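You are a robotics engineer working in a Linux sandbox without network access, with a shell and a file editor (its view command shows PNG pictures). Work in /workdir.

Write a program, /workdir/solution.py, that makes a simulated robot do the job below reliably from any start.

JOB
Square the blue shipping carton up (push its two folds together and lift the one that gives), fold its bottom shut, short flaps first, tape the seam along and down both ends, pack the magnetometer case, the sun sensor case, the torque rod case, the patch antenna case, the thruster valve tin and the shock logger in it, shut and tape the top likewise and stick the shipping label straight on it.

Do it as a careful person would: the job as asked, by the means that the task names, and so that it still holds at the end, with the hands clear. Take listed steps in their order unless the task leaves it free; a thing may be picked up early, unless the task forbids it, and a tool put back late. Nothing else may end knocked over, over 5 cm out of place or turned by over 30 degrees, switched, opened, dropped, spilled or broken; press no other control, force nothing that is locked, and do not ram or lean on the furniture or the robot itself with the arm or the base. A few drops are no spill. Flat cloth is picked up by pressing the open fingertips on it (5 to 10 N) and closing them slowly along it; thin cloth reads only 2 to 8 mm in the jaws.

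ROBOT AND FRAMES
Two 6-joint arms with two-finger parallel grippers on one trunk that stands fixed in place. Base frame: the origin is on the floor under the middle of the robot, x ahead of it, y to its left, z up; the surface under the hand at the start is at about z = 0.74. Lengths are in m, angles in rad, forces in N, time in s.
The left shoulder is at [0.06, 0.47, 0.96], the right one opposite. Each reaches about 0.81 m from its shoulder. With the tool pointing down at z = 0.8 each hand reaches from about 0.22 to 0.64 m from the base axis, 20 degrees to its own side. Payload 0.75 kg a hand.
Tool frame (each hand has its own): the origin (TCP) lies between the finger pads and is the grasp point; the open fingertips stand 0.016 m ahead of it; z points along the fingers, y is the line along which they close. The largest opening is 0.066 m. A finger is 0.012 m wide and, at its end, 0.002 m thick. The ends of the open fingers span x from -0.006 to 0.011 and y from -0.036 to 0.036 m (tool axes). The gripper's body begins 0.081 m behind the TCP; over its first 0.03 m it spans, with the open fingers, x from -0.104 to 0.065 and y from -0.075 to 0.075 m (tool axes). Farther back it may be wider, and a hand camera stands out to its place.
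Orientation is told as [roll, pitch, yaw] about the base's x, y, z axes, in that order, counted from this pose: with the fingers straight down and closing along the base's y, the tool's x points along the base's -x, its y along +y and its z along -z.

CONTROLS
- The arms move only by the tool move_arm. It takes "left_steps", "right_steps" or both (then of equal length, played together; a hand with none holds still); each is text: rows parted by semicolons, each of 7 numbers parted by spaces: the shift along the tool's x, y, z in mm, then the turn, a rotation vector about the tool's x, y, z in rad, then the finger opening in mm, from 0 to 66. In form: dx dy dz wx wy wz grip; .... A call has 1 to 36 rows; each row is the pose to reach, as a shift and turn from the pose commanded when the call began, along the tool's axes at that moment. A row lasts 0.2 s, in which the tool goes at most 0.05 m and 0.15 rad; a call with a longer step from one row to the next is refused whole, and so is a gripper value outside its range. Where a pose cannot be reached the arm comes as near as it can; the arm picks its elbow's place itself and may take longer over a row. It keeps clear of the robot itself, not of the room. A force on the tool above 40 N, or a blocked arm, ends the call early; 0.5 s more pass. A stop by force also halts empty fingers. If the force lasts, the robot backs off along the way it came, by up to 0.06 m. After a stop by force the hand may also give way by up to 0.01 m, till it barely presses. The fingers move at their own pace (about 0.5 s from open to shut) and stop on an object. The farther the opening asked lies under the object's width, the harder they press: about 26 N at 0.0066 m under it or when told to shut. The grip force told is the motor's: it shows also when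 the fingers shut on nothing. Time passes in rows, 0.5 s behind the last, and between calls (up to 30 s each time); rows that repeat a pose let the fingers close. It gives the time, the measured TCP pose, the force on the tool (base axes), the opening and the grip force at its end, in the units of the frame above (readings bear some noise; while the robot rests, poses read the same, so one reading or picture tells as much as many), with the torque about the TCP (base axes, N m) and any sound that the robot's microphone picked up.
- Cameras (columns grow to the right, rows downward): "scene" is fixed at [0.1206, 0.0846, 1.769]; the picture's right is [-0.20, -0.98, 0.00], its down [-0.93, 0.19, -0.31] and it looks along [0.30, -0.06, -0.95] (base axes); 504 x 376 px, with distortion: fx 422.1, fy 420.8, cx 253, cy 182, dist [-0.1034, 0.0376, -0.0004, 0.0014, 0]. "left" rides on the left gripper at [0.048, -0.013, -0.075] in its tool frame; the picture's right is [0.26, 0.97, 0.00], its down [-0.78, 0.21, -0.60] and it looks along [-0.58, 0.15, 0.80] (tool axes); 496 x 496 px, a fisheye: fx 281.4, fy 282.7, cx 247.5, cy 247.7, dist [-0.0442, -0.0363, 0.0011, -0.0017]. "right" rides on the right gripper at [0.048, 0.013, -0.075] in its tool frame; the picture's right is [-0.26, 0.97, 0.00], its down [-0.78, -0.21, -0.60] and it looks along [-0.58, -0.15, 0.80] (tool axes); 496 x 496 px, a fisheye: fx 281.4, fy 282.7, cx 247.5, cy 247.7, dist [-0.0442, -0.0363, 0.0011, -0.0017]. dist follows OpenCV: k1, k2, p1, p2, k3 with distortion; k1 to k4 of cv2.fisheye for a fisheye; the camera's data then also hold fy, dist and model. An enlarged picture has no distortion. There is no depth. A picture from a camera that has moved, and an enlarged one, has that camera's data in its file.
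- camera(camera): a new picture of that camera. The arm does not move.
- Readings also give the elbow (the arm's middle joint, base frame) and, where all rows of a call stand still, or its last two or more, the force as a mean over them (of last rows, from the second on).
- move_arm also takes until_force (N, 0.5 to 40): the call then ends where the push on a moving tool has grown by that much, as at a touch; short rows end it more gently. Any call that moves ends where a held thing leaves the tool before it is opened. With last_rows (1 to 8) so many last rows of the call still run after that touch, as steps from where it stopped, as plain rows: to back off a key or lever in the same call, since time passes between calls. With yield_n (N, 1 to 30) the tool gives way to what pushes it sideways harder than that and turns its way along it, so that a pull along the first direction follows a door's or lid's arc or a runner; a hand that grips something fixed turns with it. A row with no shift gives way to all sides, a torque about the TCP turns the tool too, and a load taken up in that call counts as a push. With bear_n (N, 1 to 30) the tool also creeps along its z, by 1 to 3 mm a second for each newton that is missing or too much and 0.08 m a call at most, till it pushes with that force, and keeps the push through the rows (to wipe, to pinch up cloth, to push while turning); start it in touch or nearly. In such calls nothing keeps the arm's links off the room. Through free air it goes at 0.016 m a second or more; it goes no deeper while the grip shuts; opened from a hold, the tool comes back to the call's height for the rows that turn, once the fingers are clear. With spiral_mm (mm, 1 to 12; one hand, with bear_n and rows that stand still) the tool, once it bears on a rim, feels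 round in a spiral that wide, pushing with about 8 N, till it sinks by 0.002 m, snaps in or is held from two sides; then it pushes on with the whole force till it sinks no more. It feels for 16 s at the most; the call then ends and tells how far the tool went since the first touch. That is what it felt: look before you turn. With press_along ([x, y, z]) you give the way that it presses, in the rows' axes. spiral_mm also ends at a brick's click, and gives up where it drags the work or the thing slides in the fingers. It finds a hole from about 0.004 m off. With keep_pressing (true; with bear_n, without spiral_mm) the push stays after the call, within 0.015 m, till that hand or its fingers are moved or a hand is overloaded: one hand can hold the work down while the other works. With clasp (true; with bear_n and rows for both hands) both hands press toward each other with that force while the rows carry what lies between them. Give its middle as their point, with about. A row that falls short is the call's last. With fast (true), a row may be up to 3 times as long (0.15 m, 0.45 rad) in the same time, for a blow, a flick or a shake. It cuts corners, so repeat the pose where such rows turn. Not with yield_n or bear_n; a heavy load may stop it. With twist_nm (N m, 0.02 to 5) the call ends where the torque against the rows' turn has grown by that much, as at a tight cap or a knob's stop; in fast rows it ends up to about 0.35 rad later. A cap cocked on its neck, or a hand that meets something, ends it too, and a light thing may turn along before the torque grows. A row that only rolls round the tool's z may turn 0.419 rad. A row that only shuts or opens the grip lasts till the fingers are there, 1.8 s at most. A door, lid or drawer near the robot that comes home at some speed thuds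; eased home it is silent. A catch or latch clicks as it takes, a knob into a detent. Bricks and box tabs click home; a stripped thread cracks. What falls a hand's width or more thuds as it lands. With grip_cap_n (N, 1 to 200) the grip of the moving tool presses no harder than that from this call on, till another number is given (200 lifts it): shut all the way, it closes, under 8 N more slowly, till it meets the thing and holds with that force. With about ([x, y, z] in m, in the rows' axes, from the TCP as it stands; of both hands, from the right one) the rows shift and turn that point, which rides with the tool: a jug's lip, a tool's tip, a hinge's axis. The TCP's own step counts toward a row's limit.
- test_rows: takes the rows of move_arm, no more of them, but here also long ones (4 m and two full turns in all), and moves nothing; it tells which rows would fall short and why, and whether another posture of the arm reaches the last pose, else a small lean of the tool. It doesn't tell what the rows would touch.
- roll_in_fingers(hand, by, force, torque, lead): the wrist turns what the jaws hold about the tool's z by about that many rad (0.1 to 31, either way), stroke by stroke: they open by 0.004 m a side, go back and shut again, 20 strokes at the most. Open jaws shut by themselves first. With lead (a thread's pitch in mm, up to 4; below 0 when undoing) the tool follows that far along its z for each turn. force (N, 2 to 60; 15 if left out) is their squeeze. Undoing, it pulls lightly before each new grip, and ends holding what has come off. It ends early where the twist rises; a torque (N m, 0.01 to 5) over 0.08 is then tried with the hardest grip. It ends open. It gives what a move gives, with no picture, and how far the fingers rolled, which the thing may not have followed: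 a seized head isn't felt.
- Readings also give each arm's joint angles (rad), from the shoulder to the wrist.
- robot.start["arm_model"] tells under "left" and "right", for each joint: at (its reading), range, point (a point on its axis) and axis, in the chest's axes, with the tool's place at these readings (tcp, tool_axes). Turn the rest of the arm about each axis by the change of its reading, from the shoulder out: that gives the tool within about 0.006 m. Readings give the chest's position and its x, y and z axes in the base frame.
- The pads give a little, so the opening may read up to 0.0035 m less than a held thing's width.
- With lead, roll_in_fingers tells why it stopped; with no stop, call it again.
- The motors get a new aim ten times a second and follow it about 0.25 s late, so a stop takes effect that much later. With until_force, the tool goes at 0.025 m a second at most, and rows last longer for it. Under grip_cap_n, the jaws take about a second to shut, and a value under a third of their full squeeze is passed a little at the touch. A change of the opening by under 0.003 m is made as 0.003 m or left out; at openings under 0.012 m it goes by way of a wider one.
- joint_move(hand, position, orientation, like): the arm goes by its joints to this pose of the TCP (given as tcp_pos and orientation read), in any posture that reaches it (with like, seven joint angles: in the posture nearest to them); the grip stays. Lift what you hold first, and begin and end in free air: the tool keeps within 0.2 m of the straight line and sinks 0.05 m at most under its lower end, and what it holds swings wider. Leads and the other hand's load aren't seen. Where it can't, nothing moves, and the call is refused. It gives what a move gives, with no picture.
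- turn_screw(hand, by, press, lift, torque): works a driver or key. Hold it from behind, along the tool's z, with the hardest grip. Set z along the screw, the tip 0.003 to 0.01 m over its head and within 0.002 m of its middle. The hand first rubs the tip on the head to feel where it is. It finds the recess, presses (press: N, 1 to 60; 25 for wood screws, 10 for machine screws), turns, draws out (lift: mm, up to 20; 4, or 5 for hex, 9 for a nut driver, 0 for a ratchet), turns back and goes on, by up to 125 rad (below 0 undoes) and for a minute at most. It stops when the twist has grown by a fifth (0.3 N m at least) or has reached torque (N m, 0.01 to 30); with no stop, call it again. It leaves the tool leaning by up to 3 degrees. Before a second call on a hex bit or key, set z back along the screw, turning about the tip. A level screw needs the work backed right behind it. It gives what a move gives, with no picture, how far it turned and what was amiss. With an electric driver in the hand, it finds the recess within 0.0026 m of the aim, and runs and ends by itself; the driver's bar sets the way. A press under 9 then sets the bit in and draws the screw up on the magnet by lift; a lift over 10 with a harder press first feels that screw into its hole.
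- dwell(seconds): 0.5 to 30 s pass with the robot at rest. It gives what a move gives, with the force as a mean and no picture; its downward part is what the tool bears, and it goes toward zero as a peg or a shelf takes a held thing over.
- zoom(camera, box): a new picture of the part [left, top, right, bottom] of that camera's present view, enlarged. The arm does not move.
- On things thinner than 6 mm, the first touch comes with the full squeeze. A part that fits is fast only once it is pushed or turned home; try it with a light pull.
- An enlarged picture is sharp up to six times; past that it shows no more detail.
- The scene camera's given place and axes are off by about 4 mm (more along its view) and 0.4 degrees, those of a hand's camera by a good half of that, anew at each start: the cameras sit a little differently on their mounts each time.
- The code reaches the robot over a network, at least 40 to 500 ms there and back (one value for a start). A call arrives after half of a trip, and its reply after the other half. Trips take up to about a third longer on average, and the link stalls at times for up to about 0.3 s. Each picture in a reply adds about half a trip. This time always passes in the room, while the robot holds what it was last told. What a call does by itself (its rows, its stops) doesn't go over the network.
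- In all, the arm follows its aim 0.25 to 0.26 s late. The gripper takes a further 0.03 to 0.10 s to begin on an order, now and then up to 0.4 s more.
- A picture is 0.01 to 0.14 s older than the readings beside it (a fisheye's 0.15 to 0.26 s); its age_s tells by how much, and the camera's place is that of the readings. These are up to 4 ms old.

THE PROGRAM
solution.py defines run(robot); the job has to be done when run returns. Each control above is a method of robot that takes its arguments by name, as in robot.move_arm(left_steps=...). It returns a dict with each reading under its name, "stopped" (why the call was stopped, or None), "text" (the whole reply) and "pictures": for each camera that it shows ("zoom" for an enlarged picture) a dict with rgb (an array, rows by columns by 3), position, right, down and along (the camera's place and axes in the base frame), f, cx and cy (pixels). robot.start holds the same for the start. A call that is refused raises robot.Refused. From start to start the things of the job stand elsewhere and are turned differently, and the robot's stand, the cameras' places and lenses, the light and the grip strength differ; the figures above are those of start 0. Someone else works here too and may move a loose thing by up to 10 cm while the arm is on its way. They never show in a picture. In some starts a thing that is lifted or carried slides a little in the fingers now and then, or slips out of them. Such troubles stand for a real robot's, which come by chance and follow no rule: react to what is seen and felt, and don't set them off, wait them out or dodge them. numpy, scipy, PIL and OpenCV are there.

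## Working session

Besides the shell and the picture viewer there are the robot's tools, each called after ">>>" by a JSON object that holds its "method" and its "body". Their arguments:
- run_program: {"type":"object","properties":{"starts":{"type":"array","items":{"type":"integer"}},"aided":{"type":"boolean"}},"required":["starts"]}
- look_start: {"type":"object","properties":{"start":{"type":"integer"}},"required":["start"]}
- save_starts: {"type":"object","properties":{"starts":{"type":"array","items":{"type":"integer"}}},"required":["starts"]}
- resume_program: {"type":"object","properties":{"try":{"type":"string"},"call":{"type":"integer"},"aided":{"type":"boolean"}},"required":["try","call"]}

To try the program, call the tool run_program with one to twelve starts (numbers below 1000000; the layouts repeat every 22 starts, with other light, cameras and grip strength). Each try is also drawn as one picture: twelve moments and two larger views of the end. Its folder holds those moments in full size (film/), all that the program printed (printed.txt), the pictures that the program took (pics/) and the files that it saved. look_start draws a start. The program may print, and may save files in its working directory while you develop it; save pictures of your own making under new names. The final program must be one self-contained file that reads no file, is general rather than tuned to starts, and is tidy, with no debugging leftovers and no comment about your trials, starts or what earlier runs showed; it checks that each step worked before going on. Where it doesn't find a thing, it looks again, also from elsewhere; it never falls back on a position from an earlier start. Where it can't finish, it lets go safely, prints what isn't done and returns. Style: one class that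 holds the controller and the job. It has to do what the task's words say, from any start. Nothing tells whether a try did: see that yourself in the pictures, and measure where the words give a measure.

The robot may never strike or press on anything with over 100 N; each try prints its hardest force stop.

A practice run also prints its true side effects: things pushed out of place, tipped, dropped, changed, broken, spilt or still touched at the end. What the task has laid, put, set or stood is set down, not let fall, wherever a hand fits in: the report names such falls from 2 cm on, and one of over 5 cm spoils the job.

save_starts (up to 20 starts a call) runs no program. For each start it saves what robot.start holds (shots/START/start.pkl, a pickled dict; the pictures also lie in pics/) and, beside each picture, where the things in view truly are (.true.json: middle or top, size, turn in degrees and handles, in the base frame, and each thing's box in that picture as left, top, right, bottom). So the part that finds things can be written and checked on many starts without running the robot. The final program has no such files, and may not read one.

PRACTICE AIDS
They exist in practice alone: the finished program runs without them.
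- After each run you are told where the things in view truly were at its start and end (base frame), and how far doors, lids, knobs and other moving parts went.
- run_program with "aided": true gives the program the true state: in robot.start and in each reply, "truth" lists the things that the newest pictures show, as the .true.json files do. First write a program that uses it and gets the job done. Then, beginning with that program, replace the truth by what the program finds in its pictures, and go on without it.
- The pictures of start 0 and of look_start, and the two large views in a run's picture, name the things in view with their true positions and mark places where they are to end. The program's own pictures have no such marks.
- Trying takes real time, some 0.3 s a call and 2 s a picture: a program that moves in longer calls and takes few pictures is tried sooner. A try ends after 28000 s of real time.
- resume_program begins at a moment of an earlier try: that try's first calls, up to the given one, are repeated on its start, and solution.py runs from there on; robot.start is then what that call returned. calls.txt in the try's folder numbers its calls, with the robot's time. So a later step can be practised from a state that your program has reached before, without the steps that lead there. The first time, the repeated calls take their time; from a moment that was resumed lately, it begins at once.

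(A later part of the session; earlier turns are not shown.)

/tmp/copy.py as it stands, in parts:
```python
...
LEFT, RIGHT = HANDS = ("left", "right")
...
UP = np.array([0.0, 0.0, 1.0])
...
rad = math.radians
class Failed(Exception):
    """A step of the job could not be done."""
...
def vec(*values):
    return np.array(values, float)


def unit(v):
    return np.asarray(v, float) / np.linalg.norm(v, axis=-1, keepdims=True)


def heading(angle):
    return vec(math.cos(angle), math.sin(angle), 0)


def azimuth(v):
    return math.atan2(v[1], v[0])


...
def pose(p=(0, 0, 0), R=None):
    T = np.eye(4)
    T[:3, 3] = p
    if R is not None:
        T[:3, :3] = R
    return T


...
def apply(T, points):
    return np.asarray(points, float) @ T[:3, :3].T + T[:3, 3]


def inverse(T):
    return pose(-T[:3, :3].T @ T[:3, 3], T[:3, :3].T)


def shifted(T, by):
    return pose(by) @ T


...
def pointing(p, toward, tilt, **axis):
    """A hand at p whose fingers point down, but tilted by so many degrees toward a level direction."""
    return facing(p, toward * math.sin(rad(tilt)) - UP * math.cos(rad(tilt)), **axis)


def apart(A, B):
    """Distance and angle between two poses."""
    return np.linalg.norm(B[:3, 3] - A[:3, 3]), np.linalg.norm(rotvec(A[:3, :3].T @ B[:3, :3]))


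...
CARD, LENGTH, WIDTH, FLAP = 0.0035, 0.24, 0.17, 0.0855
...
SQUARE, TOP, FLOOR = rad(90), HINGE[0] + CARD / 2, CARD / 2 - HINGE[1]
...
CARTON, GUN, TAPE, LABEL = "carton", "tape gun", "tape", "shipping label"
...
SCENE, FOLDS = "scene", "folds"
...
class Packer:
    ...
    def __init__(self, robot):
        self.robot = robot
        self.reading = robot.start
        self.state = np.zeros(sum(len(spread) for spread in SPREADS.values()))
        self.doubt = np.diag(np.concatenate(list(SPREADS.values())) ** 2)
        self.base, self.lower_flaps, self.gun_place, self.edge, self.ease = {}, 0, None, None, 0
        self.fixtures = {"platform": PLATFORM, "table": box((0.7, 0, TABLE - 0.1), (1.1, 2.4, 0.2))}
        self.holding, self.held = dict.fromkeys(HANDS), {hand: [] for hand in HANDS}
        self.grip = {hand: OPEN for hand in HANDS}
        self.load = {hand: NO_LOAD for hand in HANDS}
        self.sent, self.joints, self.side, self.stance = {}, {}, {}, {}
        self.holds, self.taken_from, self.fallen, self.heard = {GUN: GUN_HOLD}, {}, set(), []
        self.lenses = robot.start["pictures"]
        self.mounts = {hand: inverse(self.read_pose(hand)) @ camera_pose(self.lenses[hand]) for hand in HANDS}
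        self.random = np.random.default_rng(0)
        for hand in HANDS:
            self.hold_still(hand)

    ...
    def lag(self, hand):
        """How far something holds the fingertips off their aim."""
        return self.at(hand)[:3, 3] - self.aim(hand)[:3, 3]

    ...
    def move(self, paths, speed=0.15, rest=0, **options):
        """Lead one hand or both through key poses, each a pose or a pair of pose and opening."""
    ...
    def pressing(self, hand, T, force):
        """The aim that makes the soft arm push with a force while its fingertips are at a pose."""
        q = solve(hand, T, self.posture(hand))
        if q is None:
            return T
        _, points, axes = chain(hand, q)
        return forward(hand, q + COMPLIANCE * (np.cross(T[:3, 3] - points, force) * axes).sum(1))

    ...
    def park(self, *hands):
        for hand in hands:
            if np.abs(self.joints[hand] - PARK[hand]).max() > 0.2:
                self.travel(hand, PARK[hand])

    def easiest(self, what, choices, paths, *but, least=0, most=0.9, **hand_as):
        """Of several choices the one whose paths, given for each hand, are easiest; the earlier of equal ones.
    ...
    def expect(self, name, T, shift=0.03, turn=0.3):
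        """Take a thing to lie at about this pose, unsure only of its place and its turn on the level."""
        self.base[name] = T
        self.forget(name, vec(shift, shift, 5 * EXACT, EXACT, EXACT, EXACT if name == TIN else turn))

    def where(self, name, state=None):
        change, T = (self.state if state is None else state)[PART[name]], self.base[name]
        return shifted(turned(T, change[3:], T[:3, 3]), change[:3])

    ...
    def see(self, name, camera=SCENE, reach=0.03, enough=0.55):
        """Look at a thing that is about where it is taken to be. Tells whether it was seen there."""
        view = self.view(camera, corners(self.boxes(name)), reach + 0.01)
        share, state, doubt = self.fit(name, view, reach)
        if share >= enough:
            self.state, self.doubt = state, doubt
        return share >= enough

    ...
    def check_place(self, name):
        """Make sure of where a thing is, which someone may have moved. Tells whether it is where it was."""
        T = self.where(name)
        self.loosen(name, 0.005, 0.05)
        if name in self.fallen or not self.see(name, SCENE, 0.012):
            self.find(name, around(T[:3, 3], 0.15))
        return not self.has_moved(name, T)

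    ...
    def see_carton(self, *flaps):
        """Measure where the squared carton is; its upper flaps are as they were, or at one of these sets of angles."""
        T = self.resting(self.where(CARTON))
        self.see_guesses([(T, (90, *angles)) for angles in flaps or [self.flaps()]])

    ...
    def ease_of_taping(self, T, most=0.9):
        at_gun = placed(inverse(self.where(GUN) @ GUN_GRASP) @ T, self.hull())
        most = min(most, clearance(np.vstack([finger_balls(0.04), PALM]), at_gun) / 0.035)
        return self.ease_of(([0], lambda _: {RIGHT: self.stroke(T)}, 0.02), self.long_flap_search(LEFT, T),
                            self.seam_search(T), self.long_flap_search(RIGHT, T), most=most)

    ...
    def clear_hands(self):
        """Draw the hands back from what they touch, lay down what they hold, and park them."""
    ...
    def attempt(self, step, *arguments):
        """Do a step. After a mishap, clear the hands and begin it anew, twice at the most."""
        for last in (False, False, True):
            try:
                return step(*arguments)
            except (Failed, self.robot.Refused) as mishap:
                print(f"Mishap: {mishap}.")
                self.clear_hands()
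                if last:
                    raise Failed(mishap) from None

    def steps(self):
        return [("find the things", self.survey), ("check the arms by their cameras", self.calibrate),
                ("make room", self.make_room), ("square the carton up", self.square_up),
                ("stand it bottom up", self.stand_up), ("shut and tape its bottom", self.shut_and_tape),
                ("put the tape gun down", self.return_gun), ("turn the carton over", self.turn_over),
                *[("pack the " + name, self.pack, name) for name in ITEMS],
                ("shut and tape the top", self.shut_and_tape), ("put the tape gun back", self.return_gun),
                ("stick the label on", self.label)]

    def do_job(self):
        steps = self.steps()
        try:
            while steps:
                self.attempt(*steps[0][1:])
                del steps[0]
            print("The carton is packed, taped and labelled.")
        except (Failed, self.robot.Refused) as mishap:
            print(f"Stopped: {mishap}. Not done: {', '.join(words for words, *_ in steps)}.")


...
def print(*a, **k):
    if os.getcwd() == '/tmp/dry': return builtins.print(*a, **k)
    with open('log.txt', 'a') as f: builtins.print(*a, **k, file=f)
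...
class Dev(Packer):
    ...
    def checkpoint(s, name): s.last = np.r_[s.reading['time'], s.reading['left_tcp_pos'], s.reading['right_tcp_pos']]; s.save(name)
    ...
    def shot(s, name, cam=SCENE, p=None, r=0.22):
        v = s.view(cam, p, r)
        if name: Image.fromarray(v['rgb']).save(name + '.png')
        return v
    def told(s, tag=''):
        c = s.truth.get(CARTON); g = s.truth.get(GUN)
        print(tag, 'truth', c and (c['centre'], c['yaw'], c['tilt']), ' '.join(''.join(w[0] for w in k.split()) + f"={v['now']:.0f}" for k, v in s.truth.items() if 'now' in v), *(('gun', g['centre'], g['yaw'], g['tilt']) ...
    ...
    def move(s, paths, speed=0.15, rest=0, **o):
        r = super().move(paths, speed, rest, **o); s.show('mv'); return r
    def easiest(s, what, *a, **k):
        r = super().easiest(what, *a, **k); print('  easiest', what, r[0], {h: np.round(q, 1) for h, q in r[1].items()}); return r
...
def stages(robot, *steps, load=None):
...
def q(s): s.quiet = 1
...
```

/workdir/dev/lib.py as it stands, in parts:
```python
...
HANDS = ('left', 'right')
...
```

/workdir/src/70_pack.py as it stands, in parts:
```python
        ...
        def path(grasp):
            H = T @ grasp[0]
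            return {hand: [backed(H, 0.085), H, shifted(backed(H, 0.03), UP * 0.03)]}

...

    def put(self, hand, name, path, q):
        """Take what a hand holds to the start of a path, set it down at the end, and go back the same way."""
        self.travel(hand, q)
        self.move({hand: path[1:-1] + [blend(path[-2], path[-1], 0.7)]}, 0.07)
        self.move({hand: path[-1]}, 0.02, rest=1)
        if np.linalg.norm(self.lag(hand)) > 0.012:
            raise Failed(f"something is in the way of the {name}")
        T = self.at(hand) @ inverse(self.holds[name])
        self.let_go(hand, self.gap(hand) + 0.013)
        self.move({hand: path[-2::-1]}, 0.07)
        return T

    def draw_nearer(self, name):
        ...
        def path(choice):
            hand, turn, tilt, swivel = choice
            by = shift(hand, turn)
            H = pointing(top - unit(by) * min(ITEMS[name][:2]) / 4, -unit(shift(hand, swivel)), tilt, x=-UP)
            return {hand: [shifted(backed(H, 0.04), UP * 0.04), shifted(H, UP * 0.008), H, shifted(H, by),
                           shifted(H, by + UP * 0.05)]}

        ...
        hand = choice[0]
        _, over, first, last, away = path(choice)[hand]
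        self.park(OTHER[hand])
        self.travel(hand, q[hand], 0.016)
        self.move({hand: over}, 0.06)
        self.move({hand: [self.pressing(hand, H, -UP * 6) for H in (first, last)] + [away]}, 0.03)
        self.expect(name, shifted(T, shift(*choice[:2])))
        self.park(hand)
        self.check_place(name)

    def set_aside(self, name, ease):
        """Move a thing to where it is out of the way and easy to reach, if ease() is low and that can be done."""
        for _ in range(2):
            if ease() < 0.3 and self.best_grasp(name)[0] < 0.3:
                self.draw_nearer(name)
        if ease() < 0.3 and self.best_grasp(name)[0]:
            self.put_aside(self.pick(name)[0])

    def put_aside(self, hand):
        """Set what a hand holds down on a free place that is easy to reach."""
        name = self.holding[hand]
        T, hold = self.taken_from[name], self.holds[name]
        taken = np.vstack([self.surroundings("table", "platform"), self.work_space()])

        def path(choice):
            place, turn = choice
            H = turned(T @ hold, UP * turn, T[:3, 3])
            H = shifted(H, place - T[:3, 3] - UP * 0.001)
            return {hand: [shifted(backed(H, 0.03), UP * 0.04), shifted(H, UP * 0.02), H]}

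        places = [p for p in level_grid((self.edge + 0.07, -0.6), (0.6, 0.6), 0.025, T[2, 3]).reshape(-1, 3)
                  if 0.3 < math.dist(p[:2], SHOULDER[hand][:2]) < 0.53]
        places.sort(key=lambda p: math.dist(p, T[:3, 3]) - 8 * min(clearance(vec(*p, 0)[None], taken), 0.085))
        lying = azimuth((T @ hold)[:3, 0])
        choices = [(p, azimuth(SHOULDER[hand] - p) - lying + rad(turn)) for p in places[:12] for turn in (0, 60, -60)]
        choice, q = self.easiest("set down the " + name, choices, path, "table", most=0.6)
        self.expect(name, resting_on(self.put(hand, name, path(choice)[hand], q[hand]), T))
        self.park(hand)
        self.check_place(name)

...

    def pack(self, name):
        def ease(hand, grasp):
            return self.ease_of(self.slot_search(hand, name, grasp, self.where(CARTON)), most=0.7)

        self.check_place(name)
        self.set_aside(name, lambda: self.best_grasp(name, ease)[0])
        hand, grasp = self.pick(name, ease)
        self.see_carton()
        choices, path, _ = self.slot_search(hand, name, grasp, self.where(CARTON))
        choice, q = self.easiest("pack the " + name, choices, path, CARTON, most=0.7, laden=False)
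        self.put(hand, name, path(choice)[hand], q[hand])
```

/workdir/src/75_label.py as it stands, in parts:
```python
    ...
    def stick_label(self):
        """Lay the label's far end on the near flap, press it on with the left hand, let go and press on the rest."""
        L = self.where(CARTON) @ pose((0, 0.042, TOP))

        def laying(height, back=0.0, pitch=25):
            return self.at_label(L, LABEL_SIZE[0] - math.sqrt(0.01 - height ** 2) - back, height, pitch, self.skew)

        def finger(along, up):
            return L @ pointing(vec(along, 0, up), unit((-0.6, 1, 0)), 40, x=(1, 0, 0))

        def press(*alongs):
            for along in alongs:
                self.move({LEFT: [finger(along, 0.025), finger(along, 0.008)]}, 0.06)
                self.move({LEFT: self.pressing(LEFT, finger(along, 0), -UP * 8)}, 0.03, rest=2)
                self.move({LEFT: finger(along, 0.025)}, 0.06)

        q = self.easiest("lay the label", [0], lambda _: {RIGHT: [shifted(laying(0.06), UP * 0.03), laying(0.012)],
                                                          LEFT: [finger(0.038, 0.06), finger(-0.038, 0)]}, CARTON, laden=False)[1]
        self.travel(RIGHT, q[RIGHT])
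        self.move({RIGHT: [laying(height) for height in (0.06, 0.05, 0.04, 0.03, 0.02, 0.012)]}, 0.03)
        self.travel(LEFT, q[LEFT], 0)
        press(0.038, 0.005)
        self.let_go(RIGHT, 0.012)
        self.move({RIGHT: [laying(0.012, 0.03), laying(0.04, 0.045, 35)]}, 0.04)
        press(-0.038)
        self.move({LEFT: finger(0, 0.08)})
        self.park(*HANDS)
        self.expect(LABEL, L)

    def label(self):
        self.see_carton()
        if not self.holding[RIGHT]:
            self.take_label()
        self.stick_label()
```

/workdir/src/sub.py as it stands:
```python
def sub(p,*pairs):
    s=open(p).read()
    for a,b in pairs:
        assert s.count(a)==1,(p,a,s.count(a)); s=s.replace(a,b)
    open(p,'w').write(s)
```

```bash
cd /workdir/src; python3 - <<'E'
from sub import sub
sub('75_label.py',
 ('''        def finger(along, up):
            return L @ pointing(vec(along, 0, up), unit((-0.6, 1, 0)), 40, x=(1, 0, 0))
''', '''        def finger(along, up, turn, tilt):
            return L @ pointing(vec(along, 0, up), heading(SQUARE + rad(turn)), tilt, x=(1, 0, 0))

        def paths(choice):
            return {RIGHT: [shifted(laying(0.06), UP * 0.03), laying(0.012)],
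                    LEFT: [finger(0.038, 0.06, *choice), finger(-0.038, 0, *choice)]}
'''),
 ('''                self.move({LEFT: [finger(along, 0.025), finger(along, 0.008)]}, 0.06)
                self.move({LEFT: self.pressing(LEFT, finger(along, 0), -UP * 8)}, 0.03, rest=2)
                self.move({LEFT: finger(along, 0.025)}, 0.06)
''', '''                over, near, on = [finger(along, up, *choice) for up in (0.025, 0.008, 0)]
                self.move({LEFT: [over, near]}, 0.06)
                self.move({LEFT: self.pressing(LEFT, on, -UP * 8)}, 0.03, rest=2)
                self.move({LEFT: over}, 0.06)
'''),
 ('''        q = self.easiest("lay the label", [0], lambda _: {RIGHT: [shifted(laying(0.06), UP * 0.03), laying(0.012)],
                                                          LEFT: [finger(0.038, 0.06), finger(-0.038, 0)]}, CARTON, laden=False)[1]
''', '''        choice, q = self.easiest("lay the label", itertools.product((30, 50, 70), (40, 50)), paths, CARTON, laden=False, most=0.5)
'''),
 ('''        self.move({LEFT: finger(0, 0.08)})
        self.park(*HANDS)
        self.expect(LABEL, L)
''', '''        self.move({LEFT: finger(0, 0.08, *choice)})
        self.park(*HANDS)
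        self.expect(LABEL, L, 0.01, 0.1)
'''),
 ('pose((0, 0.042, TOP))', 'pose((0, 0.04, TOP))'),
 ('''        self.stick_label()
''', '''        self.stick_label()

    def check_label(self):
        self.see_carton()
        if not self.see(LABEL, SCENE, 0.015):
            raise Failed("the label isn't seen on the carton")
        if apart(self.where(LABEL), self.where(CARTON))[1] > rad(8):
            raise Failed("the label is crooked")
'''))
sub('70_pack.py',
 ('''    def put(self, hand, name, path, q):''', '''    def put(self, hand, name, path, q, slack=0.012):'''),
 ('''        if np.linalg.norm(self.lag(hand)) > 0.012:''', '''        if np.linalg.norm(self.lag(hand)) > slack:'''),
 ('''    def pack(self, name):
''', '''    def fell_in(self, name):
        """Tells whether a thing that slipped out of the hand went into the carton."""
        def over_carton(margin):
            return (np.abs(apply(inverse(self.where(CARTON)), self.where(name)[:3, 3])[:2]) < vec(LENGTH, WIDTH) / 2 + margin).all()

        likely = over_carton(0.05)
        try:
            self.check_place(name)
        except Failed:
            if likely:
                return True
            raise
        return over_carton(0)

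    def pack(self, name):
'''),
 ('''        self.check_place(name)
        self.set_aside(name, lambda''', '''        if name in self.fallen and self.fell_in(name):
            self.jumbled = True
            del self.base[name]
            return
        self.check_place(name)
        self.set_aside(name, lambda'''),
 ('''        self.put(hand, name, path(choice)[hand], q[hand])
''', '''        self.put(hand, name, path(choice)[hand], q[hand], 0.04 if self.jumbled else 0.012)
'''))
sub('30_motion.py', ('''        self.lenses = robot''', '''        self.skew, self.jumbled = 0, False
        self.lenses = robot'''))
sub('80_job.py',
 ('''                ("stick the label on", self.label)]''', '''                ("stick the label on", self.label), ("see that the label is straight", self.check_label)]'''),
 ('''        """Do a step. After a mishap, clear the hands and begin it anew, twice at the most."""
        for last in (False, False, True):
            try:
                return step(*arguments)
            except (Failed, self.robot.Refused) as mishap:
                print(f"Mishap: {mishap}.")
                self.clear_hands()
                if last:
                    raise Failed(mishap) from None
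''', '''        """Do a step. After a mishap, clear the hands and begin it anew. Tells whether it got done."""
        for again in range(4):
            try:
                if again:
                    self.clear_hands()
                step(*arguments)
                return True
            except (Failed, self.robot.Refused) as mishap:
                print(f"Mishap: {mishap}.")
        return False
'''),
 ('''        steps = self.steps()
        try:
            while steps:
                self.attempt(*steps[0][1:])
                del steps[0]
            print("The carton is packed, taped and labelled.")
        except (Failed, self.robot.Refused) as mishap:
            print(f"Stopped: {mishap}. Not done: {', '.join(words for words, *_ in steps)}.")
''', '''        undone, stuck = [], False
        for words, step, *arguments in self.steps():
            if stuck or not self.attempt(step, *arguments):
                undone.append(words)
                stuck = stuck or step != self.return_gun
        self.attempt(self.clear_hands)
        print(f"Not done: {'; '.join(undone)}." if undone else "The carton is packed, taped and labelled.")
'''))
E
cat > y.py <<'E'
def run(robot, first=0, load=None, last=99):
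    def go(s):
        for i, (words, *step) in list(enumerate(s.steps()))[first:last + 1]:
            print('==', i, words); ok = s.attempt(*step); s.told(); s.checkpoint('s%d' % i)
            if not ok:
                print('NOT DONE', words); builtins.print('NOT DONE', words)
                if step[0] != s.return_gun: break
            if i in (4, 6, 7, 15): T = s.where(CARTON); print('NOTE %.2f,%.2f,%d' % (*T[:2, 3], round(math.degrees(azimuth(T[:3, 0])))), 'e%.2f' % s.ease_of_taping(T) if i in (6, 15) else '')
            if i == 13: s.park(*HANDS)
            if i in (6, 13, 15, 17): s.shot('p%02d' % i, SCENE, s.where(CARTON)[:3, 3] + UP * 0.04, 0.17)
        s.attempt(s.clear_hands)
    stages(robot, go, load=load)
E
cat dryall.sh; ./mk.sh y.py; cp ../solution.py /tmp/copy.py; SOL=/tmp/copy.py N=3 ./dryall.sh;  grep "Mishap\|JUMP\|Error" /tmp/dry/out*.txt | uniq -c | cut -c1-200
```

```text
#!/bin/bash
# dryall.sh [starts]: last lines of dry runs
for s in ${@:-0 1 2 3 4 5 6 7 8 9 10 11 12 13 14 15 16 17 18 19}; do echo $s; done | OMP_NUM_THREADS=1 OPENBLAS_NUM_THREADS=1 xargs -P2 -I{} sh -c '/workdir/src/dry.py {} > /tmp/dry/out{}.txt 2>&1'
for s in ${@:-0 1 2 3 4 5 6 7 8 9 10 11 12 13 14 15 16 17 18 19}; do echo "$s: $(grep '^==' /tmp/dry/out$s.txt | tail -1) $(grep -h 'Mishap\|Failed\|Error\|JUMP\|^NOTE' /tmp/dry/out$s.txt | head -${N:-3} | tr '\n' ' ') $(tail -1 /tmp/dry/out$s.txt | cut -c1-16)"; done
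0: == 17 see that the label is straight NOTE 0.35,0.00,90  NOTE 0.35,-0.16,135 e0.90 NOTE 0.35,0.00,90   dry end 0 1197.6
1: == 17 see that the label is straight NOTE 0.35,0.00,90  NOTE 0.35,-0.16,135 e0.90 NOTE 0.35,0.04,90   dry end 1 1216.9
2: == 17 see that the label is straight NOTE 0.35,0.00,90  NOTE 0.32,-0.10,145 e0.86 NOTE 0.35,0.04,90   dry end 2 1172.9
3: == 17 see that the label is straight NOTE 0.39,0.00,90  NOTE 0.39,-0.16,135 e0.65 NOTE 0.39,0.04,105   dry end 3 1210.2
4: == 17 see that the label is straight NOTE 0.35,0.00,90  NOTE 0.32,-0.10,145 e0.86 NOTE 0.35,0.04,90   dry end 4 1193.9
5: == 17 see that the label is straight NOTE 0.35,0.00,90  NOTE 0.35,-0.16,135 e0.90 NOTE 0.35,0.00,90   dry end 5 1174.3
6: == 17 see that the label is straight NOTE 0.35,0.00,90  NOTE 0.35,-0.16,135 e0.90 NOTE 0.38,0.00,90   dry end 6 1168.8
7: == 17 see that the label is straight Mishap: there is no clear way for the right hand. NOTE 0.35,0.04,90  NOTE 0.32,-0.10,145 e0.86  dry end 7 1236.3
8: == 17 see that the label is straight NOTE 0.35,0.00,90  NOTE 0.35,-0.16,135 e0.90 NOTE 0.35,0.00,90   dry end 8 1225.2
9: == 17 see that the label is straight NOTE 0.35,-0.04,90  NOTE 0.35,-0.16,135 e0.90 NOTE 0.38,0.04,90   dry end 9 1251.8
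10: == 17 see that the label is straight NOTE 0.35,0.00,90  NOTE 0.35,-0.16,135 e0.90 NOTE 0.35,0.00,90   dry end 10 1254.
11: == 17 see that the label is straight NOTE 0.35,0.00,90  NOTE 0.32,-0.10,145 e0.86 NOTE 0.42,0.04,90   dry end 11 1229.
12: == 17 see that the label is straight NOTE 0.35,0.00,90  NOTE 0.32,-0.10,145 e0.86 NOTE 0.35,0.04,90   dry end 12 1191.
13: == 17 see that the label is straight NOTE 0.35,0.00,90  NOTE 0.35,-0.16,135 e0.90 NOTE 0.35,0.00,90   dry end 13 1296.
14: == 17 see that the label is straight NOTE 0.35,0.00,90  NOTE 0.35,-0.07,145 e0.34 NOTE 0.35,0.00,90   dry end 14 1220.
15: == 17 see that the label is straight NOTE 0.35,0.00,90  NOTE 0.32,-0.10,145 e0.86 NOTE 0.35,0.00,90   dry end 15 1180.
16: == 17 see that the label is straight NOTE 0.35,0.00,90  NOTE 0.35,-0.16,135 e0.90 NOTE 0.35,0.04,90   dry end 16 1246.
17: == 17 see that the label is straight NOTE 0.35,0.00,90  NOTE 0.35,-0.16,135 e0.90 NOTE 0.35,0.04,90   dry end 17 1196.
18: == 17 see that the label is straight NOTE 0.35,0.00,90  NOTE 0.35,-0.16,135 e0.90 NOTE 0.35,0.00,90   dry end 18 1200.
19: == 17 see that the label is straight NOTE 0.35,0.00,90  NOTE 0.32,-0.10,145 e0.86 NOTE 0.42,0.04,90   dry end 19 1176.
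      1 /tmp/dry/out7.txt:Mishap: there is no clear way for the right hand.
```

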